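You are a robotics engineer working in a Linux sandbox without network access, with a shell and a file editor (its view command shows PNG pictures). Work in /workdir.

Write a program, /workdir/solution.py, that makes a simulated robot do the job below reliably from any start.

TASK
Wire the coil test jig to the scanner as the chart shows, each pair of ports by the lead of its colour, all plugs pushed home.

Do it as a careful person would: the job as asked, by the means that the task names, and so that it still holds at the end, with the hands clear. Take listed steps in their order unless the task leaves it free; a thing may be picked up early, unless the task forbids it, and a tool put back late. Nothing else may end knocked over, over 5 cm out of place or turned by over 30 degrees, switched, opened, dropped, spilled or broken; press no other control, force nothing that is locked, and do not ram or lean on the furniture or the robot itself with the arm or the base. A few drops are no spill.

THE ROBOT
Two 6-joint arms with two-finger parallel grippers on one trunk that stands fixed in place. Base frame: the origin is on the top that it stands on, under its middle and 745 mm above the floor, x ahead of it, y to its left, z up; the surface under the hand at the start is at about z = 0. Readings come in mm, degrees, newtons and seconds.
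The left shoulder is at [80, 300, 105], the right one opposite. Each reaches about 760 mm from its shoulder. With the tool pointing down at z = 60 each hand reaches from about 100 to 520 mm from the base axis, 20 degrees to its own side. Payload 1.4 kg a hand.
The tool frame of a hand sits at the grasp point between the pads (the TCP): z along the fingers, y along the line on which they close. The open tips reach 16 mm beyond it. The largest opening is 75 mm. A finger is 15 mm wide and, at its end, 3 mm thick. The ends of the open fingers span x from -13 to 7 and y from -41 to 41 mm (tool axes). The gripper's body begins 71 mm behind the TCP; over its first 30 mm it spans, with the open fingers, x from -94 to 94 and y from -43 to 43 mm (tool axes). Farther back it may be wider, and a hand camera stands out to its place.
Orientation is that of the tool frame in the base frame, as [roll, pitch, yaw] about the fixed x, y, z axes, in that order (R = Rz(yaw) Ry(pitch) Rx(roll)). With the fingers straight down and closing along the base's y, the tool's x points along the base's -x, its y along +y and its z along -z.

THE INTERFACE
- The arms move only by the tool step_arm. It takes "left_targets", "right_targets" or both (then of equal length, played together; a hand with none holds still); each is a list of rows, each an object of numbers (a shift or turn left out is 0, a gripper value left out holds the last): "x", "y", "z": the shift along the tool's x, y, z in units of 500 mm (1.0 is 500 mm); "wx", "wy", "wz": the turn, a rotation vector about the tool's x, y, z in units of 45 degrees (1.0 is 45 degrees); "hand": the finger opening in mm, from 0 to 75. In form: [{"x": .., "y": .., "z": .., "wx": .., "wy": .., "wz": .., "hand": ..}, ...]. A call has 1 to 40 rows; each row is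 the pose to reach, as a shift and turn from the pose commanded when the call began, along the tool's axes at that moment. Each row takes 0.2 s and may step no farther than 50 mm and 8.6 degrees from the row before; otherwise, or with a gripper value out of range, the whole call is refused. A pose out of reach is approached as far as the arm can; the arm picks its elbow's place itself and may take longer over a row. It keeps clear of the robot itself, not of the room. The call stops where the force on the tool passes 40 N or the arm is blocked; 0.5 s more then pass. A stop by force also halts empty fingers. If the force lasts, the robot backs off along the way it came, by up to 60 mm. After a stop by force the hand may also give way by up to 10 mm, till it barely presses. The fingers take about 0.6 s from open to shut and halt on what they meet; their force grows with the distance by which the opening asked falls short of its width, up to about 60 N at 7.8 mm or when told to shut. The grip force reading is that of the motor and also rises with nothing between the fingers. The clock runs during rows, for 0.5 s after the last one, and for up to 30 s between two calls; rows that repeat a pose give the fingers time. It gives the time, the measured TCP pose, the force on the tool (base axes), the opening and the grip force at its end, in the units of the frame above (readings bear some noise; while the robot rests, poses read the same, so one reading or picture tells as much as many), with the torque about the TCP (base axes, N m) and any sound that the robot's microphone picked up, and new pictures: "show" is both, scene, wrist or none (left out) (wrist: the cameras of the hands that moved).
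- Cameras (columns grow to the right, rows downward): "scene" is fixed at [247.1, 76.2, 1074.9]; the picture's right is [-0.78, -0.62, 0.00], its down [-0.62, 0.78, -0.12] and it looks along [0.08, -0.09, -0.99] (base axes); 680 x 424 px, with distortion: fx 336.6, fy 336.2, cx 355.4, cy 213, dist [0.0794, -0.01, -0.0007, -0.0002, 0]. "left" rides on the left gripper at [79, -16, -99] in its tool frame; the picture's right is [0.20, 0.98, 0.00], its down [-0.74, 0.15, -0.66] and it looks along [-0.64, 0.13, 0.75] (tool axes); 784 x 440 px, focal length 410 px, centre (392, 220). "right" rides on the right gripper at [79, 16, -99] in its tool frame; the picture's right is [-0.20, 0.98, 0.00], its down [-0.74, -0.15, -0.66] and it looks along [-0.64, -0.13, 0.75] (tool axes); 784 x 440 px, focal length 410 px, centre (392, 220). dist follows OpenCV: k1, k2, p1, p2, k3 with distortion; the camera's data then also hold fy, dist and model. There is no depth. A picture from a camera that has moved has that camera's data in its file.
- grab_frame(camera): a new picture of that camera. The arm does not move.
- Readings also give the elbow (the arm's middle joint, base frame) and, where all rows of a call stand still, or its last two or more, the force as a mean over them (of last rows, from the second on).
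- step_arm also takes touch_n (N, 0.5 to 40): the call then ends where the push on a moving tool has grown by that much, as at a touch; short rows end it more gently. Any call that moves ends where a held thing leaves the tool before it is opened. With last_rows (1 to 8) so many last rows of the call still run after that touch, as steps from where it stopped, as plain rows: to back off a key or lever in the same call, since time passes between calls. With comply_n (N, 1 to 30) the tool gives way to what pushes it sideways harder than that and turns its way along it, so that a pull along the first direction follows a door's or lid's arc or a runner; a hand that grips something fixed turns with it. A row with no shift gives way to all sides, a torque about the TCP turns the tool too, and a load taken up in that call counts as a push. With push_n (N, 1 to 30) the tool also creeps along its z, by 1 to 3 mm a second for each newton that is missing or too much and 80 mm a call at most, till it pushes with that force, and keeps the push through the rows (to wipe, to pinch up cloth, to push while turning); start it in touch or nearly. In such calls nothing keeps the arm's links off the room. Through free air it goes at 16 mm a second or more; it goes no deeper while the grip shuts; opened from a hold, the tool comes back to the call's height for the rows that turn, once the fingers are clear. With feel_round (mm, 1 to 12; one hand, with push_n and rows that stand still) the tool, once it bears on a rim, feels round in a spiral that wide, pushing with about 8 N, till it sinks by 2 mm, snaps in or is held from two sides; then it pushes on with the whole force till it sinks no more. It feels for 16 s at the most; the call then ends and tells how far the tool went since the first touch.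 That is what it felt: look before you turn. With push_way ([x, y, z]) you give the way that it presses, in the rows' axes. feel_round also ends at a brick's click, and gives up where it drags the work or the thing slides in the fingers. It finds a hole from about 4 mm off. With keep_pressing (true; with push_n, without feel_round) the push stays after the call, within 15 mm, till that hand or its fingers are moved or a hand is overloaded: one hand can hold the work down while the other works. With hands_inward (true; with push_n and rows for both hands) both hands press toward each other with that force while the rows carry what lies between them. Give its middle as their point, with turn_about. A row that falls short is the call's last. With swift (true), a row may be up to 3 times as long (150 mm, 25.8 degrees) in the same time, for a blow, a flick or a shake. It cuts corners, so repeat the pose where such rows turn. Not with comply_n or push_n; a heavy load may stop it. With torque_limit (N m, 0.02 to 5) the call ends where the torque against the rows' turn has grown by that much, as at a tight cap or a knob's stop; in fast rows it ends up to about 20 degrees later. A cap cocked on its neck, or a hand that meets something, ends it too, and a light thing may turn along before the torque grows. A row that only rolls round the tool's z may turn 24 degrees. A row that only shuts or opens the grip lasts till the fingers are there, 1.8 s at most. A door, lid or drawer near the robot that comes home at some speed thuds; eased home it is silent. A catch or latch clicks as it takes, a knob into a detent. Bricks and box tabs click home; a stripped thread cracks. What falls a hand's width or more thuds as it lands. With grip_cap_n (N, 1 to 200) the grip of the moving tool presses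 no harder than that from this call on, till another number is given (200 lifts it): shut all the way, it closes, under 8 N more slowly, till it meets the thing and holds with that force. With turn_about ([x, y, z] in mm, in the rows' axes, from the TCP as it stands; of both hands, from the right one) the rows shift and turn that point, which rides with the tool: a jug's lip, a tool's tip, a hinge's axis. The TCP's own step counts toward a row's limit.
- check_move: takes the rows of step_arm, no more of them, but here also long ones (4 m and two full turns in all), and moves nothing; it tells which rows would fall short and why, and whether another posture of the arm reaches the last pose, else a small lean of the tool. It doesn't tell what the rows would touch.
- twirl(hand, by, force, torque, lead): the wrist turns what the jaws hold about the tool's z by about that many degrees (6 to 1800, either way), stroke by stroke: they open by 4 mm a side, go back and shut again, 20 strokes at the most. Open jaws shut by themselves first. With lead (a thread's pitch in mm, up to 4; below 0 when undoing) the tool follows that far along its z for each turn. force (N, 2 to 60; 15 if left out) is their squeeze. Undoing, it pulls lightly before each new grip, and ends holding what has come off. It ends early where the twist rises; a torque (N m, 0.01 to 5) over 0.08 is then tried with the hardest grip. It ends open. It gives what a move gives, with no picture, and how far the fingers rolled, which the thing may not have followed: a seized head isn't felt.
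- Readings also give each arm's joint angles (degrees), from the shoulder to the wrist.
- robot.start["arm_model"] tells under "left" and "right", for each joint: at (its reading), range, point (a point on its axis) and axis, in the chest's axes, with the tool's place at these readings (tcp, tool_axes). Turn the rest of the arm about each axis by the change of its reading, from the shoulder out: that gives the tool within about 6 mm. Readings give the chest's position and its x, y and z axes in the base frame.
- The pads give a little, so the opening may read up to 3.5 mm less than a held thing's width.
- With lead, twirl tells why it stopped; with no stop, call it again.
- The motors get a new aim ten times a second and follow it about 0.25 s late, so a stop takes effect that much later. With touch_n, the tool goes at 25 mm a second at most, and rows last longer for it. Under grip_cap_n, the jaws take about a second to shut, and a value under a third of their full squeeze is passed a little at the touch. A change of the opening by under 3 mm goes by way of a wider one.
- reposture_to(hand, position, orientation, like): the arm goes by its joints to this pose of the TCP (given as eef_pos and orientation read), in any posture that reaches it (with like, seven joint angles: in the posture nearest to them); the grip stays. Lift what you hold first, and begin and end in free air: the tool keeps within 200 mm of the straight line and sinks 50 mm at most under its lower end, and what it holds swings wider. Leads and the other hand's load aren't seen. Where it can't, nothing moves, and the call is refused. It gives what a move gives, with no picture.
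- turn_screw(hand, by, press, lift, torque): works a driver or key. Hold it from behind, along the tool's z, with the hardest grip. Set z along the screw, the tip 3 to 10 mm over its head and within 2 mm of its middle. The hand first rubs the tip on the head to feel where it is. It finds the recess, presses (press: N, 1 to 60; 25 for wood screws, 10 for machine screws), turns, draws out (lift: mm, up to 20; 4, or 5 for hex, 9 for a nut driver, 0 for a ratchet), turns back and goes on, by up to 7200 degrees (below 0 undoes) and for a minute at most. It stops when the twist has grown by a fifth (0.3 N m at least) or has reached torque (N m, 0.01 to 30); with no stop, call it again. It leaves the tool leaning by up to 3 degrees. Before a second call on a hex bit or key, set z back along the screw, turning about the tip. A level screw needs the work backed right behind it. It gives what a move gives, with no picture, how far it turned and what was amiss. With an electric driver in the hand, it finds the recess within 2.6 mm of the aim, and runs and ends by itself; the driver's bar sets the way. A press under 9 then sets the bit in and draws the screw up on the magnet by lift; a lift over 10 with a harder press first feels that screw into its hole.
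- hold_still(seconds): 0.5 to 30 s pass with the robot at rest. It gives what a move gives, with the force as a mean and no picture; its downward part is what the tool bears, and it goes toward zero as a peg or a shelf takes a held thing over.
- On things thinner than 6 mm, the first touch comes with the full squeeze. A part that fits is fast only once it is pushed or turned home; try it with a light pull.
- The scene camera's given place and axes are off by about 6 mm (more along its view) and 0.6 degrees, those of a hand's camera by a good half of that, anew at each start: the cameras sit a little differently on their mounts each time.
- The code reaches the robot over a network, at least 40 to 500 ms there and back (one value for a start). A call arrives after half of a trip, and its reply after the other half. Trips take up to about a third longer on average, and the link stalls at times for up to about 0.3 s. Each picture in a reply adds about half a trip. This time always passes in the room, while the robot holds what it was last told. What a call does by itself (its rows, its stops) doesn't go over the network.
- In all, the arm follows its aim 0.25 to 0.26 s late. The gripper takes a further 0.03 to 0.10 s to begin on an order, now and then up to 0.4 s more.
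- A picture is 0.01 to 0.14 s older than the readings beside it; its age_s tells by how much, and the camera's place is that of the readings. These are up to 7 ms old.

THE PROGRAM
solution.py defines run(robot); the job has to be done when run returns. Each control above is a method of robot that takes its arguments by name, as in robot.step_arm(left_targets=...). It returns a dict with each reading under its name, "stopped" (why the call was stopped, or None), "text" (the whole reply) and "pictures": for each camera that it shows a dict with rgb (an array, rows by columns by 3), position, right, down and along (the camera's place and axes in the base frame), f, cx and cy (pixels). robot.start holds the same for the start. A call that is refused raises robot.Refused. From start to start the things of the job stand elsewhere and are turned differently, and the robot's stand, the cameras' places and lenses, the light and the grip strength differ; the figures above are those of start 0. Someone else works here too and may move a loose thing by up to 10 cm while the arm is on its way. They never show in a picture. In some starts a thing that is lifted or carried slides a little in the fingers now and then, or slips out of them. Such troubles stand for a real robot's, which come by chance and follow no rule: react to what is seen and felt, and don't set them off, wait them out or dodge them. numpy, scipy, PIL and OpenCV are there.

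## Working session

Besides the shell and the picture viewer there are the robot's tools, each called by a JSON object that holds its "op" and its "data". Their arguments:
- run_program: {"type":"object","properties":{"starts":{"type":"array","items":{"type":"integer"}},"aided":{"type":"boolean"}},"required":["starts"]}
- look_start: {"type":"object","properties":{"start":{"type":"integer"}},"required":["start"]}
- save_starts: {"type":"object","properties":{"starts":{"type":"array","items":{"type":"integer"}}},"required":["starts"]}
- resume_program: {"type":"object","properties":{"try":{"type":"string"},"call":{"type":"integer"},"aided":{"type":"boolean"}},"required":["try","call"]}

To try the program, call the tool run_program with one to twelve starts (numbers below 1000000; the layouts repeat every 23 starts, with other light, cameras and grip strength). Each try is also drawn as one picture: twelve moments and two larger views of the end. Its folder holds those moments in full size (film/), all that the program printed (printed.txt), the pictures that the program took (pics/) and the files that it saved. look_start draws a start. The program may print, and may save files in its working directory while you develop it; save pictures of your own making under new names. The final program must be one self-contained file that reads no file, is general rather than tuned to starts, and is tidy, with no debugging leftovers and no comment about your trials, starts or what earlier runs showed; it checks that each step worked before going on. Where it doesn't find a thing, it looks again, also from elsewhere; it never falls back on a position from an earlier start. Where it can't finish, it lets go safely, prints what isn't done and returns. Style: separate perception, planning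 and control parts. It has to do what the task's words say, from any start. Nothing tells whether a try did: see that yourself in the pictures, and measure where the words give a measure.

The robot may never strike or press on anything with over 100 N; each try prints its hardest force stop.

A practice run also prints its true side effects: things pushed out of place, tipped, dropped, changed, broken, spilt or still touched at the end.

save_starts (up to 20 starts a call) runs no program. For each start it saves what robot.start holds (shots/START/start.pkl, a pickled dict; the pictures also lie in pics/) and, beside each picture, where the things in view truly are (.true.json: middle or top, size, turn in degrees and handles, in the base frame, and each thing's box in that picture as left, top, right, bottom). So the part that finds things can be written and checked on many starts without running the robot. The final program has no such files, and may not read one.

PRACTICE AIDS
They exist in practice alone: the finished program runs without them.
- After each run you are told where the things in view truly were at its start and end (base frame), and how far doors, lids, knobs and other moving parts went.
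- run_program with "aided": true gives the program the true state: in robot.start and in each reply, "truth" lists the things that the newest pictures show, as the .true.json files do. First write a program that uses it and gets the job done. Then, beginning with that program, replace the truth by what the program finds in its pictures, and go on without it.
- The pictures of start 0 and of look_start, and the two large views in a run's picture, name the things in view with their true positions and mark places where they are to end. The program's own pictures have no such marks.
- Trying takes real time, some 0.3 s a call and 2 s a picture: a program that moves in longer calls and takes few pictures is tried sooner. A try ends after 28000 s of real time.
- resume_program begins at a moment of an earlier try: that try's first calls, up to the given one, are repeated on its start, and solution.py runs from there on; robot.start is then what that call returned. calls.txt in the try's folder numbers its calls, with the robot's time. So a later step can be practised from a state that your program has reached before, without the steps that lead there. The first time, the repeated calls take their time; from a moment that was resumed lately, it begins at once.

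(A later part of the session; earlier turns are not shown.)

```bash
cd /workdir; ls; wc -l p/*.py; cat p/a_base.py p/b_panel.py
```

```text
an.py
base0.py
build.py
cal.pkl
cams4.pkl
dev.py
e1.py
e2.py
ed.py
ev.sh
evo.py
g0.py
g1.py
g2.py
g3.py
g4.py
held.pkl
k0.py
k1.py
k2.py
k3.py
lint.py
o1.txt
o2.txt
p
p_018
p_019
p_020
p_021
pics
pv.py
replay.py
runs
shots
sight.pkl
solution.py
src
start0
t1.py
t10.py
t11.py
t12.py
t13.py
t14.py
t15.py
t16.py
t17.py
t18.py
t19.py
t2.py
t3.py
t4.py
t5.py
t6.py
t7.py
t8.py
t9.py
tools.py
tr.py
tx.py
u1.py
u2.py
u3.py
u4.py
u5.py
u6.py
u7.py
v
w1.py
w10.py
w11.py
w12.py
w13.py
w14.py
w15.py
w16.py
w17.py
w18.py
w19.py
w2.py
w20.py
w21.py
w3.py
w4.py
w5.py
w6.py
w7.py
w8.py
w9.py
   222 p/a_base.py
   326 p/b_panel.py
   178 p/c_plugs.py
    72 p/d_chart.py
   157 p/e_scene.py
   313 p/f_plan.py
   170 p/g_control.py
   352 p/h_skills.py
   179 p/i_job.py
  1969 total
"""Wires the coil test jig to the scanner as the wiring chart shows.

Parts: geometry, perception, planning, control and the job. Lengths are in mm, angles in
degrees and forces in N; places are in the base frame unless a name says otherwise.
"""
import collections
import contextlib
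import itertools

import cv2
import numpy as np
from scipy.optimize import linear_sum_assignment
from scipy.spatial.transform import Rotation

cv2.setNumThreads(1)

HANDS = ("left", "right")
SIDE = {"left": 1, "right": -1}

# A plug, along its axis from the middle of the barrel toward the pin.
BARREL_RADIUS, BARREL_HALF = 6.2, 14.5
CONE_END, PIN_END = -24.5, 31.5
CABLE_RADIUS, CABLE_LENGTH = 2.0, 480.0

# A front panel. Its frame lies in the middle port, with x into the box and z up.
PORT_HEIGHT, PORT_PITCH, PORT_COUNT = 42.0, 34.0, 7
PORTS = np.array([[0.0, PORT_PITCH * (3 - k), 0.0] for k in range(PORT_COUNT)])
LABEL_RISE = 19.5
BOX_HALF_WIDTH, BOX_DEPTH = 130.0, 105.0
BOX_HEIGHT = {"jig": 88.0, "scanner": 115.0}

# The gripper, in its tool frame. The toe is the corner of the fingertip that the camera sees.
TOE = np.array([7.0, 0.0, 15.0])
FINGER_SECTIONS = [(15, -4, 3), (-3, -19, 7), (-22, -38, 13), (-36, -56, 19), (-45, -75, 24), (-49, -94, 26), (-71, -94, 26)]
"""Sections of a finger: z, the x of its front edge and its thickness. The rear edge is straight."""


class Trouble(Exception):
    """A step did not work; the job may try it again in another way."""


class FellShort(Trouble):
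    """An arm did not get to where it was sent."""


class Bumped(Trouble):
    """A move was stopped by the force on the tool."""


class NotThere(Trouble):
    """A closer look shows no plug where one was seen."""


# ---------------------------------------------------------------------------------------------
# Geometry
# ---------------------------------------------------------------------------------------------

UP = np.array([0.0, 0.0, 1.0])


def unit(vector):
    return np.asarray(vector, float) / np.linalg.norm(vector)


def turn(vector):
    return Rotation.from_rotvec(vector, degrees=True).as_matrix()


def turn_vector(matrix):
    return Rotation.from_matrix(matrix).as_rotvec(degrees=True)


def wrap(angle):
    return (angle + 180) % 360 - 180


def heading_of(direction):
    return np.degrees(np.arctan2(direction[1], direction[0]))


def tool_axes(heading, tilt, roll=0.0):
    """Fingers tilted forward from straight down, facing a heading and rolled about it."""
    return Rotation.from_euler("ZXY", [heading, roll, 180 - tilt], degrees=True).as_matrix()


def robust_fit(misses, spread, start=None, rounds=4, outlier=2.0):
    """Parameters, expected within a spread of zero, that make the misses (in units of their noise) small."""
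    spread = np.asarray(spread, float)
    x = np.zeros(len(spread)) if start is None else start / spread
    for _ in range(rounds):
        now = misses(x * spread)
        J = np.column_stack([(misses((x + nudge) * spread) - now) / 1e-4 for nudge in np.eye(len(x)) * 1e-4])
        weights = np.ones(len(now))
        for _ in range(6):
            step = np.linalg.solve(J.T * weights @ J + np.eye(len(x)), -J.T * weights @ now - x)
            weights = 1 / (1 + ((now + J @ step) / outlier) ** 2)
        x = x + step
    return x * spread


class Pose:
    """A rigid frame: origin p and axes R (columns). Calling it maps points out of the frame."""

    def __init__(self, p=(0, 0, 0), R=None):
        self.p = np.array(p, float)
        self.R = np.eye(3) if R is None else np.array(R, float)

    @staticmethod
    def level(x, y, z, heading):
        return Pose((x, y, z), turn([0, 0, heading]))

    @staticmethod
    def placing(own_point, at, R):
        """The frame with axes R that has one of its own points at a given place."""
        return Pose(np.asarray(at, float) - R @ own_point, R)

    @property
    def heading(self):
        return heading_of(self.R[:, 0])

    def __matmul__(self, other):
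        return Pose(self.p + self.R @ other.p, self.R @ other.R)

    def __call__(self, points):
        return np.asarray(points, float) @ self.R.T + self.p

    def inv(self):
        return Pose(-self.R.T @ self.p, self.R.T)

    def shifted(self, by):
        return Pose(self.p + by, self.R)

    def nudged(self, change):
        """Shifted and turned by six numbers, along and about its own axes."""
        return self @ Pose(change[:3], turn(change[3:]))

    def steps_to(self, other, length, angle):
        """Evenly spaced poses up to the other one, at most so far apart."""
        shift, swing = other.p - self.p, turn_vector(self.R.T @ other.R)
        count = int(np.ceil(max(np.linalg.norm(shift) / length, np.linalg.norm(swing) / angle, 1e-6)))
        shares = np.arange(1, count + 1) / count
        return [Pose(self.p + s * shift, self.R @ R) for s, R in zip(shares, turn(np.outer(shares, swing)))]


class Chain:
    """Kinematics of one arm, from the model that the robot reports."""

    def __init__(self, model, chest):
        self.used = [j for j, axis in enumerate(model["axis"]) if np.any(axis)]
        self.at, self.limits, points, axes = (np.array(model[key], float)[self.used] for key in ("at", "range", "point", "axis"))
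        self.axes = axes / np.linalg.norm(axes, axis=1, keepdims=True)
        self.points = points + chest
        self.tool = Pose(np.add(model["tcp"], chest), Rotation.from_matrix(np.transpose(model["tool_axes"])).as_matrix())

    def frames(self, q):
        """The tool's pose, each joint's axis and a point on each axis."""
        R, p = np.eye(3), np.zeros(3)
        axes, points = np.empty((6, 3)), np.empty((6, 3))
        for j, swing in enumerate(turn(self.axes * (q - self.at)[:, None])):
            axes[j], points[j] = R @ self.axes[j], R @ self.points[j] + p
            R = R @ swing
            p = points[j] - R @ self.points[j]
        return Pose(p, R) @ self.tool, axes, points

    def forward(self, q):
        return self.frames(q)[0]

    def jacobian(self, q, own_point=(0, 0, 0)):
        """Shift of a point of the tool, and the tool's turn, for each degree of each joint."""
        tool, axes, points = self.frames(q)
        return np.vstack([np.radians(np.cross(axes, tool(own_point) - points)).T, axes.T])

    def inverse(self, pose, seed):
        """Joint angles for a pose, or None where there are none near the seed."""
        q = np.array(seed, float)
        for _ in range(25):
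            now, axes, points = self.frames(q)
            miss = np.r_[pose.p - now.p, 3 * turn_vector(pose.R @ now.R.T)]
            if np.abs(miss).max() < 0.01:
                return q
            J = np.vstack([np.radians(np.cross(axes, now.p - points)).T, 3 * axes.T])
            step = np.linalg.solve(J.T @ J + 1e-3 * np.eye(6), J.T @ miss)
            q += step / max(1.0, np.abs(step).max() / 30)
        return None

    def margin(self, q):
        """How far the joints are from their limits."""
        return -np.inf if q is None else min((q - self.limits[:, 0]).min(), (self.limits[:, 1] - q).min())


class ArmModel:
    """Where hand and camera truly are: the chain with calibrated joint offsets, joint gains and camera mount."""

    SPREAD = np.repeat([2.2, 0.02, 2.2, 0.25], [6, 6, 3, 3])
    MID_POSTURE = np.array([0, 10, 95, 50, 90, 0])

    def __init__(self, chain, mount):
        self.chain, self.given_mount = chain, mount
        self.set_errors(np.zeros(len(self.SPREAD)))

    def set_errors(self, errors):
        self.errors, self.gains, self.mount = errors, 1 + errors[6:12], self.given_mount.nudged(errors[12:])
        self.offsets = errors[:6] - errors[6:12] * self.MID_POSTURE

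    def tool(self, q):
        return self.chain.forward(q * self.gains + self.offsets)

    def joints(self, tool, seed):
        q = self.chain.inverse(tool, seed * self.gains + self.offsets)
        return None if q is None else (q - self.offsets) / self.gains


def finger_solids(opening):
    """Corners of the convex parts of both fingers in the tool frame, from the tips up."""
    fingers = [finger_corners(opening, side) for side in (1, -1)]
    return [np.vstack(finger[k:k + 2]) for k in range(len(FINGER_SECTIONS) - 1) for finger in fingers]


def finger_corners(opening, side):
    """Corners of one finger in the tool frame, section by section."""
    return np.array([[[x, side * (opening / 2 + y), z] for x in (TOE[0], front) for y in (0, thickness)]
                     for z, front, thickness in FINGER_SECTIONS])
from a_base import *


# ---------------------------------------------------------------------------------------------
# Perception: views
# ---------------------------------------------------------------------------------------------

class View:
    """A hand camera's picture with the state of its arm."""

    def __init__(self, picture, model, q, opening):
        self.rgb, self.model, self.q, self.opening = np.asarray(picture["rgb"]), model, q, opening
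        self.K = np.array([[picture["f"], 0, picture["cx"] - 0.5], [0, picture.get("fy", picture["f"]), picture["cy"] - 0.5], [0, 0, 1]])
        if np.any(picture.get("dist", 0)):
            self.rgb = cv2.undistort(self.rgb, self.K, np.array(picture["dist"], float))
        self.grey = cv2.cvtColor(self.rgb, cv2.COLOR_RGB2GRAY)
        self.place()

    def place(self):
        """Takes over the present calibration."""
        self.tool = self.model.tool(self.q)
        self.camera = self.tool @ self.model.mount
        self.to_camera = self.camera.inv()

    def pixels(self, points):
        seen = self.to_camera(points)
        return seen[..., :2] / np.maximum(seen[..., 2:], 1.0) * self.K[[0, 1], [0, 1]] + self.K[:2, 2]

    def on_level(self, pixels, height):
        """Where the rays through pixels meet a level plane; rays that miss it end far away."""
        rays = np.c_[pixels, np.ones(len(pixels))] @ np.linalg.inv(self.K).T @ self.camera.R.T
        return self.camera.p + rays * ((self.camera.p[2] - height) / np.maximum(-rays[:, 2:], 1e-3))

    def sheet(self, image, corner, across, down, size):
        """The image on a plane whose pixel (u, v) lies at corner + u * across + v * down; 0 where unseen."""
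        H = self.K @ np.column_stack([self.to_camera.R @ across, self.to_camera.R @ down, self.to_camera(corner)])
        flat = cv2.warpPerspective(image, H, size, flags=cv2.INTER_LINEAR | cv2.WARP_INVERSE_MAP)
        flat[H[2, 0] * np.arange(size[0]) + H[2, 1] * np.arange(size[1])[:, None] + H[2, 2] < 1] = 0
        return flat

    def outline(self, solids):
        """Mask of convex solids, each given by its corners."""
        mask = np.zeros(self.grey.shape, np.uint8)
        for corners in solids:
            seen = self.to_camera(corners)
            ahead, behind = seen[seen[:, 2] >= 5], seen[seen[:, 2] < 5]
            if len(ahead):
                cuts = [a + (b - a) * (a[2] - 5) / (a[2] - b[2]) for a in ahead for b in behind]
                hull = cv2.convexHull(self.pixels(self.camera(np.array(list(ahead) + cuts))).astype(np.float32))
                cv2.fillConvexPoly(mask, np.round(hull * 8).astype(np.int32), 1, shift=3)
        return mask

    def unhidden(self, solids=(), margin=3):
        """1 where neither the gripper nor one of some further solids hides the picture, else 0."""
        body = list(itertools.product((-94, 0), (-45, 45), (-70, -90)))
        solids = [*solids, *map(self.tool, [body, *finger_solids(self.opening)])]
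        return 1 - cv2.dilate(self.outline(solids), np.ones((2 * margin + 1,) * 2, np.uint8)).astype(np.float32)

    def behind_fingers(self, points):
        """Which of some points close to the fingers are hidden by them."""
        spots = self.tool.inv()(points)
        x, y, z = (spots[:, None] + np.linspace(0.02, 0.5, 30)[:, None] * (self.model.mount.p - spots)[:, None]).T
        depth, front, thickness = np.transpose(FINGER_SECTIONS[::-1])
        outward = np.abs(y) - max(self.opening / 2, BARREL_RADIUS)
        within = (outward > -0.6) & (outward < np.interp(z, depth, thickness) + 1.5) & (x > np.interp(z, depth, front) - 1)
        return (within & (x < TOE[0] + 1) & (z < TOE[2] + 1)).any(axis=0)


def sample(image, pixels):
    """Interpolated values of an image at an array of pixels; 0 outside."""
    spots = np.asarray(pixels, np.float32).reshape(-1, pixels.shape[-2], 2)
    return cv2.remap(image, spots, None, cv2.INTER_LINEAR).reshape(pixels.shape[:-1] + image.shape[2:])


def summit(scores):
    """Height and place, finer than a pixel, of the top of a score map; no height if it is on the edge."""
    _, height, _, (u, v) = cv2.minMaxLoc(scores)
    if not (0 < u < scores.shape[1] - 1 and 0 < v < scores.shape[0] - 1):
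        return 0.0, np.array([u, v], float)
    rows = scores[v, u - 1:u + 2], scores[v - 1:v + 2, u]
    return height, np.array([u, v]) + [0.5 * (a - c) / min(a - 2 * b + c, -1e-9) for a, b, c in rows]


def local_peaks(scores, floor, spacing, most):
    """The highest local maxima of a map over a floor, as rows of (u, v)."""
    v, u = np.nonzero((scores > floor) & (scores >= cv2.dilate(scores, np.ones((spacing, spacing), np.uint8))))
    return np.c_[u, v][np.argsort(-scores[v, u])[:most]]


# ---------------------------------------------------------------------------------------------
# Perception: the two front panels and the calibration of the arms
# ---------------------------------------------------------------------------------------------

class Face:
    """A view's picture laid flat on the plane of a panel."""

    def __init__(self, view, pose, scale, half_width, half_height):
        self.scale, self.middle = scale, np.array([half_width, half_height]) * scale
        plane = pose([0, half_width, half_height]), -pose.R[:, 1] / scale, -pose.R[:, 2] / scale
        self.lay = lambda image: view.sheet(image, *plane, tuple(int(2 * m + 1) for m in self.middle))
        self.grey, self.seen = self.lay(view.grey.astype(np.float32)), self.lay(view.unhidden())

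    def spot(self, points):
        return self.middle - np.asarray(points)[..., 1:] * self.scale

    def point(self, spots):
        return np.insert((self.middle - spots) / self.scale, 0, 0.0, axis=-1)

    def patch(self, point, half, image=None):
        size = 2 * int(half * self.scale) + 1
        return cv2.getRectSubPix(self.grey if image is None else image, (size, size), tuple(self.spot(point)))

    def shows(self, point, half):
        return self.patch(point, half, self.seen).mean() > 0.93

    def match(self, template, near, reach):
        """How well and where a template fits best within reach of a point."""
        scores = cv2.matchTemplate(self.patch(near, (len(template) // 2) / self.scale + reach), template, cv2.TM_CCOEFF_NORMED)
        height, spot = summit(scores)
        return height, self.point(self.spot(near) + spot - len(scores) // 2)


def ring_template(name, scale):
    """A port as it looks on the light jig or the dark scanner."""
    half = int(10 * scale)
    radius = np.hypot(*np.mgrid[-half:half + 1, -half:half + 1])
    ring, hole = (np.clip(r * scale - radius + 0.5, 0, 1) for r in (7.3, 2.2))
    return cv2.GaussianBlur((-ring - 0.7 * hole if name == "jig" else ring - hole).astype(np.float32), (0, 0), 0.4 * scale)


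def find_port_row(view, name):
    """Pixels of a box's ports from left to right, if the view shows all of them."""
    plane = Pose((view.camera.p[0] + 270, view.camera.p[1], PORT_HEIGHT))
    face = Face(view, plane, 2.0, 430, 90)
    scores = np.zeros_like(face.grey)
    for size in (0.68, 0.82, 1.0, 1.2):
        template = ring_template(name, face.scale * size)
        half = len(template) // 2
        scores = np.maximum(scores, np.pad(cv2.matchTemplate(face.grey, template, cv2.TM_CCOEFF_NORMED), half))
    spots = local_peaks(scores * face.seen, 0.62, 15, 60)
    best, row = 0.0, None
    for first, last in itertools.permutations(spots, 2):
        step = (last - first) / (PORT_COUNT - 1)
        if 0.6 < step[0] / (PORT_PITCH * face.scale) < 1.35 and abs(step[1]) < 0.25 * step[0]:
            misses = np.abs(first + np.outer(range(PORT_COUNT), step) - spots[:, None]) / (step[0] * np.array([0.25, 0.04]))
            misses = misses.max(axis=2)
            found = spots[misses.argmin(axis=0)]
            height = scores[found[:, 1], found[:, 0]].mean()
            if misses.min(axis=0).max() < 1 and height > max(best, 0.75):
                best, row = height, found
    return None if row is None else view.pixels(plane(face.point(row)))


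class Panel:
    """The front of a box: where it stands, and marks (ports and lettering) by which it is found again."""

    MARK_HALF, SCALE = 10, 3.0

    def __init__(self, name, view, row):
        self.name = name
        self.pose = Pose.level(view.camera.p[0] + 270, view.camera.p[1], PORT_HEIGHT, 0)
        self.pose = self.fit(view, PORTS, row, freedom=(300, 300, 15, 3, 3, 20))[0]
        self.marks = self.face = self.first_sighting = None

    def fit(self, view, points, pixels, freedom=(30, 30, 2, 0.5, 0.5, 6), start=None):
        """The pose that brings points of the panel to their pixels, and each point's miss."""
        start = start or self.pose
        level = Pose.level(*start.p[:2], PORT_HEIGHT, start.heading)
        misses = lambda change: view.pixels(level.nudged(change)(points)) - pixels
        change = robust_fit(lambda x: misses(x).ravel() / 0.3, freedom)
        return level.nudged(change), np.linalg.norm(misses(change), axis=1)

    def centre_rings(self, view, pose):
        """The ports that a view shows, and their exact pixels."""
        face = Face(view, pose, self.SCALE, 150, 50)
        template = ring_template(self.name, self.SCALE)
        matches = [face.match(template, port, 4) for port in PORTS]
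        good = [height > 0.8 and face.shows(point, 8) for height, point in matches]
        return PORTS[good], view.pixels(pose([point for _, point in matches]))[good]

    def learn(self, view):
        """Takes the look of the marks from a view; tells whether it showed the whole panel well."""
        ports, pixels = self.centre_rings(view, self.pose)
        if len(ports) < PORT_COUNT:
            return False
        pose = self.fit(view, ports, pixels, freedom=(30, 30, 2, 0.1, 0.1, 6))[0]
        self.first_sighting = view, self, ports, pixels
        self.face = Face(view, pose, self.SCALE, 150, 50)
        title = np.array([[0, y, -27.0] for y in range(110, -30, -17)])
        places = np.vstack([PORTS + [0, 0, LABEL_RISE], PORTS, title])
        patches = [self.face.patch(place, self.MARK_HALF) for place in places]
        lively = 0.3 * np.median([patch.std() for patch in patches[:PORT_COUNT]])
        self.marks = [(place, patch) for place, patch in zip(places, patches)
                      if patch.std() > lively and self.face.shows(place, self.MARK_HALF)]
        return sum(place[2] == LABEL_RISE for place, _ in self.marks) == PORT_COUNT

    def match_marks(self, view, pose, reach):
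        """The marks that are seen near where a pose puts them, and their pixels."""
        face = Face(view, pose, self.SCALE, 150, 50)
        points, seen = [], []
        for place, template in self.marks:
            height, point = face.match(template, place, reach)
            if height > 0.78 and face.shows(point, self.MARK_HALF - 2):
                points.append(place)
                seen.append(point)
        return np.reshape(points, (-1, 3)), view.pixels(pose(np.reshape(seen, (-1, 3))))

    def vote_shift(self, view, pose, reach):
        """The pose, shifted in its plane to where most of the lettering fits."""
        face = Face(view, pose, 1.5, 125 + reach, 65)
        votes = 0
        for place, template in self.marks:
            if place[2] != 0:
                small = cv2.resize(template, (31, 31), interpolation=cv2.INTER_AREA)
                area = cv2.getRectSubPix(face.grey, (31 + 3 * reach, 31 + 60), tuple(face.spot(place)))
                scores = np.clip(cv2.matchTemplate(area, small, cv2.TM_CCOEFF_NORMED) - 0.5, 0, 1) ** 2
                votes = votes + cv2.dilate(scores, np.ones((7, 13), np.uint8))
        spot = summit(cv2.GaussianBlur(votes, (0, 0), 2))[1]
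        return pose @ Pose(np.r_[0, (np.array(votes.shape[::-1]) // 2 - spot) / face.scale])

    def follow(self, view, pose):
        """The panel's pose with the marks and pixels that show it, starting from a close guess; or None."""
        for reach in (7, 2):
            points, pixels = self.match_marks(view, pose, reach)
            if len(points) < 4:
                return None
            pose, misses = self.fit(view, points, pixels, start=pose)
        points, pixels = points[misses < 1.2], pixels[misses < 1.2]
        if len(points) < 5 or np.count_nonzero(points[:, 2]) < 3 or np.ptp(points[:, 1]) < 1.5 * PORT_PITCH:
            return None
        return pose, points, pixels

    def search(self, view, widely):
        """Like follow, from where the panel was; widely, also from other distances and headings."""
        changes = [(0, 0)] + widely * list(itertools.product((0, -25, 25, -50, 50, -75, 75, -100, 100), (0, -15, 15)))[1:]
        best = None
        for depth, heading in changes:
            guess = self.pose.nudged(np.array([depth, 0, 0, 0, 0, heading]))
            found = self.follow(view, self.vote_shift(view, guess, 120 if widely else 16))
            if found and (not best or len(found[1]) > len(best[1])):
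                best = found
            if best and len(best[1]) >= 10:
                break
        return best if best and len(best[1]) >= (7 if widely else 5) else None

    def locate(self, view, widely=False):
        """Brings the pose up to date from a view; tells whether the panel was found."""
        found = self.search(view, False) or (widely and self.search(view, True))
        if found:
            self.pose = found[0]
        return bool(found)

    def corners(self, margin=0.0):
        sizes = (0, BOX_DEPTH), (-BOX_HALF_WIDTH, BOX_HALF_WIDTH), (-PORT_HEIGHT, BOX_HEIGHT[self.name] - PORT_HEIGHT)
        return self.pose(list(itertools.product(*[(low - margin, high + margin) for low, high in sizes])))


def find_toes(views):
    """The fingertips' places in the tool frame and their pixels, from views with the same opening."""
    view = views[0]
    brightest = np.max([each.rgb.max(axis=2) / np.percentile(each.grey, 90) for each in views], axis=0)
    parts = cv2.connectedComponents((brightest < 0.5).astype(np.uint8), connectivity=4)[1]
    toes = []
    for y in (-view.opening / 2 - 1.5, view.opening / 2 + 1.5) if view.opening > 20 else (0.0,):
        toe = TOE + [0, y, 0]
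        expected, root = view.pixels(view.tool([toe, toe + [-14, 0.1 * y, -26]]))
        finger = parts[int(root[1]), int(root[0])]
        spots = np.argwhere(parts == finger)[:, ::-1]
        near = spots[np.linalg.norm(spots - expected, axis=1) < 32]
        if finger and len(near) > 30:
            reach = near @ unit(expected - root)
            toes.append((view, toe, near[reach > reach.max() - 2].mean(axis=0)))
    return toes


def adjust(models, panels, sightings, toes):
    """Fits the arm models and the panels' poses to all sightings; gives each one's miss in pixels."""
    views = list({id(item[0]): item[0] for item in sightings + toes}.values())
    split = len(models) * len(ArmModel.SPREAD)
    before = [Pose.level(*panel.pose.p[:2], PORT_HEIGHT, panel.pose.heading) for panel in panels]

    def misses(x):
        for model, errors in zip(models, np.split(x[:split], len(models))):
            model.set_errors(errors)
        for panel, pose, (dx, dy, heading) in zip(panels, before, x[split:].reshape(-1, 3)):
            panel.pose = pose @ Pose.level(dx, dy, 0, heading)
        for view in views:
            view.place()
        return [view.pixels(panel.pose(points)) - pixels for view, panel, points, pixels in sightings]

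    def costs(x):
        marks = [np.r_[miss.mean(axis=0), (miss - miss.mean(axis=0)).ravel() / 0.6] for miss in misses(x)]
        return np.concatenate(marks + [(view.pixels(view.tool(toe)) - pixel) / 0.6 for view, toe, pixel in toes])

    spread = np.r_[np.tile(ArmModel.SPREAD, len(models)), np.tile([100, 100, 20], len(panels))]
    start = np.concatenate([model.errors for model in models] + [np.zeros(3 * len(panels))])
    return np.array([np.linalg.norm(miss, axis=1).mean() for miss in misses(robust_fit(costs, spread, start, 3, 4.0))])


def discover_panels(panels, views):
    """Adds the panels that are not known yet and whose whole row of ports shows in one of the views."""
    for name, view in itertools.product(BOX_HEIGHT, views):
        row = None if name in panels else find_port_row(view, name)
        if row is not None:
            panel = Panel(name, view, row)
            if panel.learn(view):
                panels[name] = panel


def calibrate(panels, views):
    """Calibrates the arms from views of the panels and the fingertips; tells whether all fits together."""
    models = list({id(view.model): view.model for view in views}.values())
    toes = []
    for model, is_open in itertools.product(models, (True, False)):
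        alike = [view for view in views if view.model is model and (view.opening > 20) == is_open]
        toes += find_toes(alike) if len(alike) > 1 else []
    sightings = [panel.first_sighting for panel in panels.values()]
    adjust(models, list(panels.values()), sightings, toes)
    for reach in (50, 16, 16):
        for panel in panels.values():
            panel.learn(panel.first_sighting[0])
        found = [(view, panel, panel.follow(view, panel.vote_shift(view, panel.pose, reach))) for view in views for panel in panels.values()]
        sightings = [(view, panel, *seen[1:]) for view, panel, seen in found if seen and len(seen[1]) >= 7]
        misses = adjust(models, list(panels.values()), sightings, toes)
    counts = [sum(view.model is model for view, *_ in sightings) for model in models]
    return min(counts) >= 4 and np.percentile(misses, 80) < 5
```

```bash
cd /workdir; cat p/c_plugs.py p/e_scene.py
```

```text
from b_panel import *


# ---------------------------------------------------------------------------------------------
# Perception: plugs and cables
# ---------------------------------------------------------------------------------------------

HUES = {"red": (-25, 11), "orange": (11, 34), "yellow": (34, 70), "green": (90, 175), "blue": (195, 248), "purple": (248, 310)}
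COLOURS = (*HUES, "black")


def colour_masks(view):
    """For each lead's colour, how surely each pixel has it, from 0 to 1."""
    white = np.float32(np.percentile(view.grey, 85))
    hue, saturation, value = cv2.split(cv2.cvtColor(cv2.GaussianBlur(view.rgb, (0, 0), 0.5) / white, cv2.COLOR_RGB2HSV))
    vivid = np.clip((saturation - 0.25) / 0.2, 0, 1) * np.clip((saturation * value - 0.06) / 0.06, 0, 1)
    masks = {name: vivid * ((hue - low) % 360 < high - low) for name, (low, high) in HUES.items()}
    around = cv2.blur(cv2.dilate(cv2.medianBlur(view.grey, 9), np.ones((45, 45), np.uint8)), (25, 25)) / white
    masks["black"] = (1 - vivid) * np.clip((0.6 - value / np.maximum(around, 0.6)) / 0.22, 0, 1)
    return masks


def covered_by_others(masks, colour):
    """How surely each pixel shows a lead of another colour."""
    return np.max([mask ** 3 for other, mask in masks.items() if other != colour], axis=0)


def plug_points(centres, axes, eye, layout):
    """Points of plugs as seen from an eye. Rows of the layout: along the axis, across it, and to where the front end bulges."""
    centres, axes = np.atleast_2d(centres, axes)
    across = np.cross(axes, centres - eye)
    across /= np.linalg.norm(across, axis=1, keepdims=True)
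    bulge = np.cross(axes, across) * np.sign(np.sum(axes * (centres - eye), axis=1, keepdims=True))
    return centres[:, None] + layout @ np.stack([axes, across, bulge], axis=1)


def plug_rim(grow=0.0):
    """Layout of the sides and the front of a barrel's outline, grown by a margin."""
    radius, half = BARREL_RADIUS + grow, BARREL_HALF + grow
    sides = [[s, t, 0] for t in (radius, -radius) for s in np.linspace(-12, 12, 7)]
    return np.array(sides + [[half, radius * np.cos(a), radius * np.sin(a)] for a in np.radians(range(18, 180, 18))])


def plug_outline(grow=0.0):
    """Layout of the whole outline of a barrel."""
    rim = plug_rim(grow)
    return np.vstack([rim, -rim[rim[:, 2] > 0]])


PLUG_BODY = np.array([[s, t, 0] for s in np.linspace(-13, 13, 8) for t in (-4.8, -2, 2, 4.8)])
PLUG_TAIL = np.array([[s, t, 0] for s in (-17, -19.5) for t in (-2.6, 0, 2.6)] + [[s, 0, 0] for s in range(-22, -42, -3)])
PLUG_NECK = np.array([[s, t, 0] for s in (-22, -26, -30) for t in (-7, 7)])


def plug_scores(view, mask, seen, centres, axes):
    """How well plugs fill a colour's mask, stand free in it and have their cable behind them, from 0 to 1."""
    def values(layout):
        pixels = view.pixels(plug_points(centres, axes, view.camera.p, layout))
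        weights = sample(seen, pixels)
        return sample(mask, pixels) * weights + 0.4 * (1 - weights)

    near, far = values(np.vstack([plug_rim(1.8), PLUG_NECK])), values(np.vstack([plug_rim(4.5), PLUG_NECK]))
    around = np.mean(0.25 * near + 0.75 * np.minimum(near, far), axis=1)
    direction = values(PLUG_TAIL).mean(axis=1) - values(PLUG_TAIL * [-1, 1, 1]).mean(axis=1)
    return 0.8 * (values(PLUG_BODY).mean(axis=1) - around) + 0.25 * direction


def find_edges(view, mask, pixels, normals, reach):
    """Where a mask ends along outward lines through pixels: which edges were found, and their pixels."""
    steps = np.arange(-reach - 3, reach + 3.1, 0.5)
    lines = pixels[:, None] + steps[:, None] * normals[:, None]
    drop = cv2.filter2D(sample(mask, lines), -1, np.float32([[1] * 5 + [0] + [-1] * 5]) / 5)
    drop *= (np.abs(steps) <= reach) * (1 - 0.15 * np.abs(steps) / reach)
    slope = np.sum(np.gradient(sample(view.rgb.astype(np.float32), lines), axis=1) ** 2, axis=2)
    weights = slope ** 1.5 * (np.abs(steps - steps[drop.argmax(axis=1), None]) <= 1.5) + 1e-9
    in_picture = np.all((pixels > reach + 3) & (pixels < np.array(mask.shape[::-1]) - reach - 4), axis=1)
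    return (drop.max(axis=1) > 0.4) & in_picture, pixels + (weights @ steps / weights.sum(axis=1))[:, None] * normals


def fit_plug(view, mask, guess, spread, reaches=(3.0, 1.5, 1.0)):
    """A plug's pose that fits its outline, within a spread (along its axes, and about them) of a guess,
    and for each point of the outline whether it fits."""
    layout = plug_outline()
    outline = lambda plug, grow=0.0: plug_points(plug.p, plug.R[:, 0], view.camera.p, plug_outline(grow) if grow else layout)[0]
    scale = view.K[0, 0] / view.to_camera(guess.p)[2]
    change = np.zeros(6)
    for reach in reaches:
        plug = guess.nudged(change)
        points = outline(plug)
        tangents = np.where(layout[:, 2:] == 0, plug.R[:, 0], np.cross(plug.R[:, 0], points - plug.p) / BARREL_RADIUS)
        normals = (view.pixels(points + 0.1 * tangents) - view.pixels(points))[:, ::-1] * [1, -1]
        normals *= np.sign(np.sum(normals * (view.pixels(points) - view.pixels(plug.p)), axis=1, keepdims=True))
        normals /= np.linalg.norm(normals, axis=1, keepdims=True) + 1e-9
        found, edges = find_edges(view, mask, view.pixels(points), normals, max(reach * scale, 1.5))
        found &= ~view.behind_fingers(outline(plug, 0.5))
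        misses = lambda x: np.sum((view.pixels(outline(guess.nudged(x))) - edges) * normals, axis=1) * found / 0.5
        change = robust_fit(misses, spread, change, rounds=1)
    return guess.nudged(change), found & (np.abs(misses(change)) < max(2.0, 0.9 * scale))


def find_plugs(view, mask, seen, allowed, floor):
    """Plugs of one colour that lie on the table, best first, each with a score between a floor and 1."""
    rows, columns = np.mgrid[:mask.shape[0]:8, :mask.shape[1]:8]
    depths = view.to_camera(view.on_level(np.c_[columns.ravel(), rows.ravel()], BARREL_RADIUS))[:, 2].reshape(rows.shape)
    solid = cv2.morphologyEx((mask * seen > 0.5).astype(np.uint8), cv2.MORPH_CLOSE, np.ones((3, 3), np.uint8))
    thickness = cv2.distanceTransform(solid, cv2.DIST_L2, 5) * cv2.resize(depths, mask.shape[::-1]) / view.K[0, 0]
    spots = view.on_level(local_peaks(thickness.astype(np.float32), 6 * floor, 5, 3000), BARREL_RADIUS)
    headings, slides = (grid.ravel() for grid in np.meshgrid(np.arange(0, 360, 12), np.arange(-12, 13, 3)))
    axes = turn(np.outer(headings, UP))[:, :, 0]
    tried, plugs = [], []
    for spot in spots[allowed(spots)]:
        if len(tried) < 60 and all(np.linalg.norm(spot - other) > 6 for other in tried):
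            tried.append(spot)
            centres = spot + slides[:, None] * axes
            scores = plug_scores(view, mask, seen, centres, axes)
            best = scores.argmax()
            if scores[best] > floor - 0.1:
                plugs.append((Pose.level(*centres[best], headings[best]), scores[best]))
    fitted = []
    for plug, _ in distinct(plugs)[:5]:
        plug, fits = fit_plug(view, mask * seen, plug, [4, 3, 0.5, 0.1, 2, 10])
        fitted.append((plug, 0.8 * plug_scores(view, mask, seen, plug.p, plug.R[:, 0])[0] + 0.2 * min(1, fits.mean() / 0.8)))
    return [(plug, score) for plug, score in distinct(fitted) if score > floor and allowed(plug.p[None])[0]]


def distinct(plugs, apart=11.0):
    """The best of those scored plugs that would overlap, best first."""
    kept = []
    for plug, score in sorted(plugs, key=lambda item: -item[1]):
        if all(np.linalg.norm(other.inv()(plug.p) / [2.3, 1, 3]) > apart for other, _ in kept):
            kept.append((plug, score))
    return kept


def glossy_mask(view, mask, plug):
    """A colour's mask with the highlights of a plug seen from close by, which are pale but keep most of its tint."""
    rgb = cv2.GaussianBlur(view.rgb, (0, 0), 0.6).astype(np.float32)
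    tints = rgb - rgb.mean(axis=2, keepdims=True)
    sure = (view.outline([plug_points(plug.p, plug.R[:, 0], view.camera.p, plug_outline(3))[0]]) > 0) & (mask > 0.9)
    own = np.median(tints[sure], axis=0) if sure.sum() > 50 else np.zeros(3)
    if np.linalg.norm(own) < 10:
        return mask
    along = tints @ own / (own @ own)
    across = np.linalg.norm(tints - along[..., None] * own, axis=2) / np.linalg.norm(own)
    return np.clip((along - across - 0.3) / 0.2, 0, 1)


def track_plug(view, mask, guess, reach):
    """A plug's pose, within reach of a guess across the line of sight, and the share of its outline that fits."""
    steps = np.linspace(-reach, reach, int(2 * reach) + 1)
    shifts = np.array([[0, across, up] for across in steps for up in steps])
    scores = plug_scores(view, mask, view.unhidden(), guess(shifts), np.tile(guess.R[:, 0], (len(shifts), 1)))
    best = shifts[np.argmax(scores - 0.1 * np.sum(shifts ** 2, axis=1) / reach ** 2)]
    plug, fits = fit_plug(view, glossy_mask(view, mask, guess @ Pose(best)), guess @ Pose(best), [2.5, 3, 3, 0.01, 2, 3])
    return plug, fits.mean()


def track_cable(view, mask, piece):
    """A piece of cable's pose, moved across to where a view shows the cable, or None."""
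    offsets = np.arange(-12.0, 12.1)
    pixels = view.pixels(piece([[[along, across, 0] for along in range(-8, 9, 2)] for across in offsets]))
    fills = np.convolve(sample(mask * view.unhidden(), pixels).mean(axis=1), np.ones(3) / 3, "same")
    best = np.argmax(fills - np.abs(offsets) / 40)
    return piece @ Pose((0, offsets[best], 0)) if fills[best] > 0.3 else None


def fingers_fouled(view, masks, colour):
    """Whether the cable of another lead runs across the fingers, so that it may be caught between them."""
    fingers = cv2.erode(view.outline(map(view.tool, finger_solids(view.opening + 1.5)[:4])), np.ones((11, 11), np.uint8))
    strays = [cv2.erode(masks[other], np.ones((4, 4), np.uint8)) * fingers for other in HUES if other != colour]
    view.foul = max(np.sum(stray) for stray in strays) #dev
    return max(np.sum(stray) for stray in strays) > 35


def held_plug(view, mask, guess):
    """The pose in the tool frame of the plug between the fingers, and the share of its outline that fits."""
    plug, fits = fit_plug(view, glossy_mask(view, mask, view.tool @ guess), view.tool @ guess, [3, 3, 3, 0.01, 6, 1], (4, 2.5, 1.5, 1, 1))
    return view.tool.inv() @ plug, fits.mean()
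from d_chart import *


# ---------------------------------------------------------------------------------------------
# Perception: what is known of the table
# ---------------------------------------------------------------------------------------------

CLEAR_SIGHT, GLIMPSE = 0.55, 0.25
"""The least scores of a plug that is plainly seen, and of one that may lie under cables."""


def patch_of(along, across):
    return np.array([[x, y, 0.0] for x in along for y in across])


class CableMap:
    """For each lead's colour, how surely it covers each place on the table."""

    CORNER, CELL, SIZE = np.array([0.0, -520.0, CABLE_RADIUS]), 1.5, (380, 694)
    STEP, BENDS = 5.0, np.array([0, -7, 7, -16, 16, -28, 28])

    def __init__(self):
        self.layers = {colour: np.full(self.SIZE[::-1], 0.1, np.float32) for colour in COLOURS}
        self.age()

    def age(self):
        """Lets any new view take the place of what is known."""
        self.grain = np.full(self.SIZE[::-1], 1300.0)

    def enter(self, view, masks):
        """Takes from a view those places that it shows finer than they are known."""
        flat = lambda image: view.sheet(image, self.CORNER, [self.CELL, 0, 0], [0, self.CELL, 0], self.SIZE)
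        rows, columns = np.mgrid[:self.SIZE[1], :self.SIZE[0]] * self.CELL
        x, y, height = view.camera.p - self.CORNER
        grain = ((columns - x) ** 2 + (rows - y) ** 2) / height + height
        finer = (flat(view.unhidden()) > 0.99) & (grain < self.grain)
        self.grain[finer] = grain[finer]
        for colour, mask in masks.items():
            self.layers[colour][finer] = flat(mask if colour != "black" else mask ** 3)[finer]

    def values(self, layer, points):
        return sample(layer, (points[..., :2] - self.CORNER[:2]) / self.CELL)

    def others(self, but=None):
        return np.max([layer for colour, layer in self.layers.items() if colour != but], axis=0)

    def cover(self, points, but=None):
        """How much of some places on the table is covered by leads, from 0 to 1."""
        return self.values(self.others(but), points).mean(axis=-1)

    def trace(self, colour, plug, length=300):
        """The course of a cable from its plug on, as far as it can be followed: a pose at every step."""
        barrels = cv2.morphologyEx(self.layers[colour], cv2.MORPH_OPEN, np.ones((5, 5), np.uint8))
        own = cv2.GaussianBlur(self.layers[colour] - 0.55 * barrels, (0, 0), 0.7)
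        gain = np.maximum(own, 0.5 * cv2.dilate(self.others(colour), np.ones((2, 2), np.uint8))) - 0.55
        paths = np.array([[[*plug([CONE_END, across, 0])[:2], plug.heading + 180, 0]] for across in (-2, 0, 2)])
        for _ in range(int(length / self.STEP)):
            paths = np.repeat(paths, len(self.BENDS), axis=0)
            bends, last = np.resize(self.BENDS, len(paths)), paths[:, -1]
            headings = last[:, 2] + bends
            strides = self.STEP * np.c_[np.cos(np.radians(headings)), np.sin(np.radians(headings))]
            gains = self.values(gain, last[:, None, :2] + strides[:, None] * [[0.5], [1]]).mean(axis=1)
            ends = np.c_[last[:, :2] + strides, headings, last[:, 3] + gains - (bends / 70) ** 2]
            order = np.argsort(-ends[:, 3])
            unlike = np.unique(np.round(ends[order, :3] / [2.5, 2.5, 15]), axis=0, return_index=True)[1]
            kept = order[np.sort(unlike)[:250]]
            paths = np.concatenate([paths[kept], ends[kept, None]], axis=1)
        path = paths[paths[:, :, 3].max(axis=1).argmax()]
        return [Pose.level(x, y, self.CORNER[2], heading) for x, y, heading, _ in path[:path[:, 3].argmax() + 1]]

    def leads_over(self, colour, plug):
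        """The other leads that lie across a plug's half of its cable."""
        points = np.vstack([pose(patch_of(np.arange(-self.STEP, 0), [0])) for pose in self.trace(colour, plug, CABLE_LENGTH / 2 + 20)])
        bare = 1 - self.values(self.layers[colour], points)
        depths = {other: np.convolve(bare * self.values(layer, points), np.ones(3) / 3).max() for other, layer in self.layers.items()}
        self.depths = depths #dev
        return {other for other, depth in depths.items() if depth > 0.67 and other != colour}


def winding(course):
    """By how much a cable turns to the left along its course."""
    return sum(wrap(b.heading - a.heading) for a, b in zip(course, course[1:]))


class Scene:
    """The boxes, the plugs that are seated, the plugs that lie loose and the cables on the table."""

    def __init__(self):
        self.panels, self.wiring, self.cables = {}, {}, CableMap()
        self.seated, self.phantoms = set(), []
        self.loose = {colour: [] for colour in COLOURS}

    def open_ends(self, colour):
        return [box for box in BOX_HEIGHT if (colour, box) not in self.seated]

    def home(self, colour, box):
        """The pose of a plug that is pushed home in the port that the chart gives it."""
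        return self.panels[box].pose @ Pose(PORTS[self.wiring[colour][box]] - [BARREL_HALF, 0, 0])

    def tether(self, colour, point):
        """How far a point is from the seated plug of a lead, if it has one."""
        tails = [self.home(colour, box)([CONE_END, 0, 0]) for box in BOX_HEIGHT if (colour, box) in self.seated]
        return np.linalg.norm(point - tails[0]) if tails else 0.0

    def free_table(self, points):
        """Which points lie within the work area and clear of the boxes and the robot's feet."""
        x, y, _ = points.T
        free = (x > 20) & (x < 500) & (np.abs(y) < 480) & (np.hypot(x, y) > 52) & ((x > 102) | (np.abs(y) < 190))
        for panel in self.panels.values():
            depth, across, _ = panel.pose.inv()(points).T
            free &= (depth < -2) | (np.abs(across) > BOX_HALF_WIDTH + 2)
        return free

    def plugs_in(self, view, colour, masks, floor=CLEAR_SIGHT):
        """The loose plugs of a colour that a view shows."""
        seated = [self.home(colour, box) for box in BOX_HEIGHT if (colour, box) in self.seated]
        boxes = [panel.corners() for panel in self.panels.values()] if colour == "black" else []

        def allowed(points):
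            rays = points - view.camera.p
            rays /= np.linalg.norm(rays, axis=1, keepdims=True)
            off_seated = [np.linalg.norm(np.cross(rays, plug.p - view.camera.p), axis=1) > 24 for plug in seated]
            return np.all([self.free_table(points), *off_seated], axis=0)

        return find_plugs(view, masks[colour], view.unhidden(boxes) * (1 - covered_by_others(masks, colour)), allowed, floor)

    def survey(self, views, afresh=True):
        """Brings the loose plugs and the cables up to date; afresh, all that was known before may have changed."""
        found = {colour: [] if afresh else self.loose[colour] for colour in COLOURS}
        if afresh:
            self.cables.age()
        for view in views:
            masks = colour_masks(view)
            self.cables.enter(view, masks)
            for colour in filter(self.open_ends, self.wiring):
                plugs = self.plugs_in(view, colour, masks)
                found[colour] += [(plug, score - np.linalg.norm(plug.p - view.camera.p) / 5000) for plug, score in plugs]
        for colour, plugs in found.items():
            phantoms = [place for other, place in self.phantoms if other == colour]
            real = [item for item in plugs if all(np.linalg.norm(item[0].p - place) > 15 for place in phantoms)]
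            self.loose[colour] = distinct(real)[:len(self.open_ends(colour))]

    def missing(self):
        """The leads that have a loose plug which is not found."""
        return [colour for colour in self.wiring if len(self.loose[colour]) < len(self.open_ends(colour))]

    def seen_home(self, view, box):
        """The leads whose plugs a view shows pushed home in a box."""
        masks, seen, found = colour_masks(view), view.unhidden(), set()
        for colour in self.wiring:
            home = self.home(colour, box)
            plug, fits = fit_plug(view, masks[colour], home, [4, 1, 1, 0.01, 1, 1])
            pixels = view.pixels(plug_points(home.p, home.R[:, 0], view.camera.p, PLUG_BODY))
            if sample(seen, pixels).min() > 0.9: print("     home", box, colour, "fill %.2f fits %.2f" % (sample(masks[colour], pixels).mean(), fits.mean()), home.inv()(plug.p).round(1)) #dev
            if sample(masks[colour] * seen, pixels).mean() > 0.6 and home.inv()(plug.p)[0] > -4:
                found.add(colour)
        return found
```

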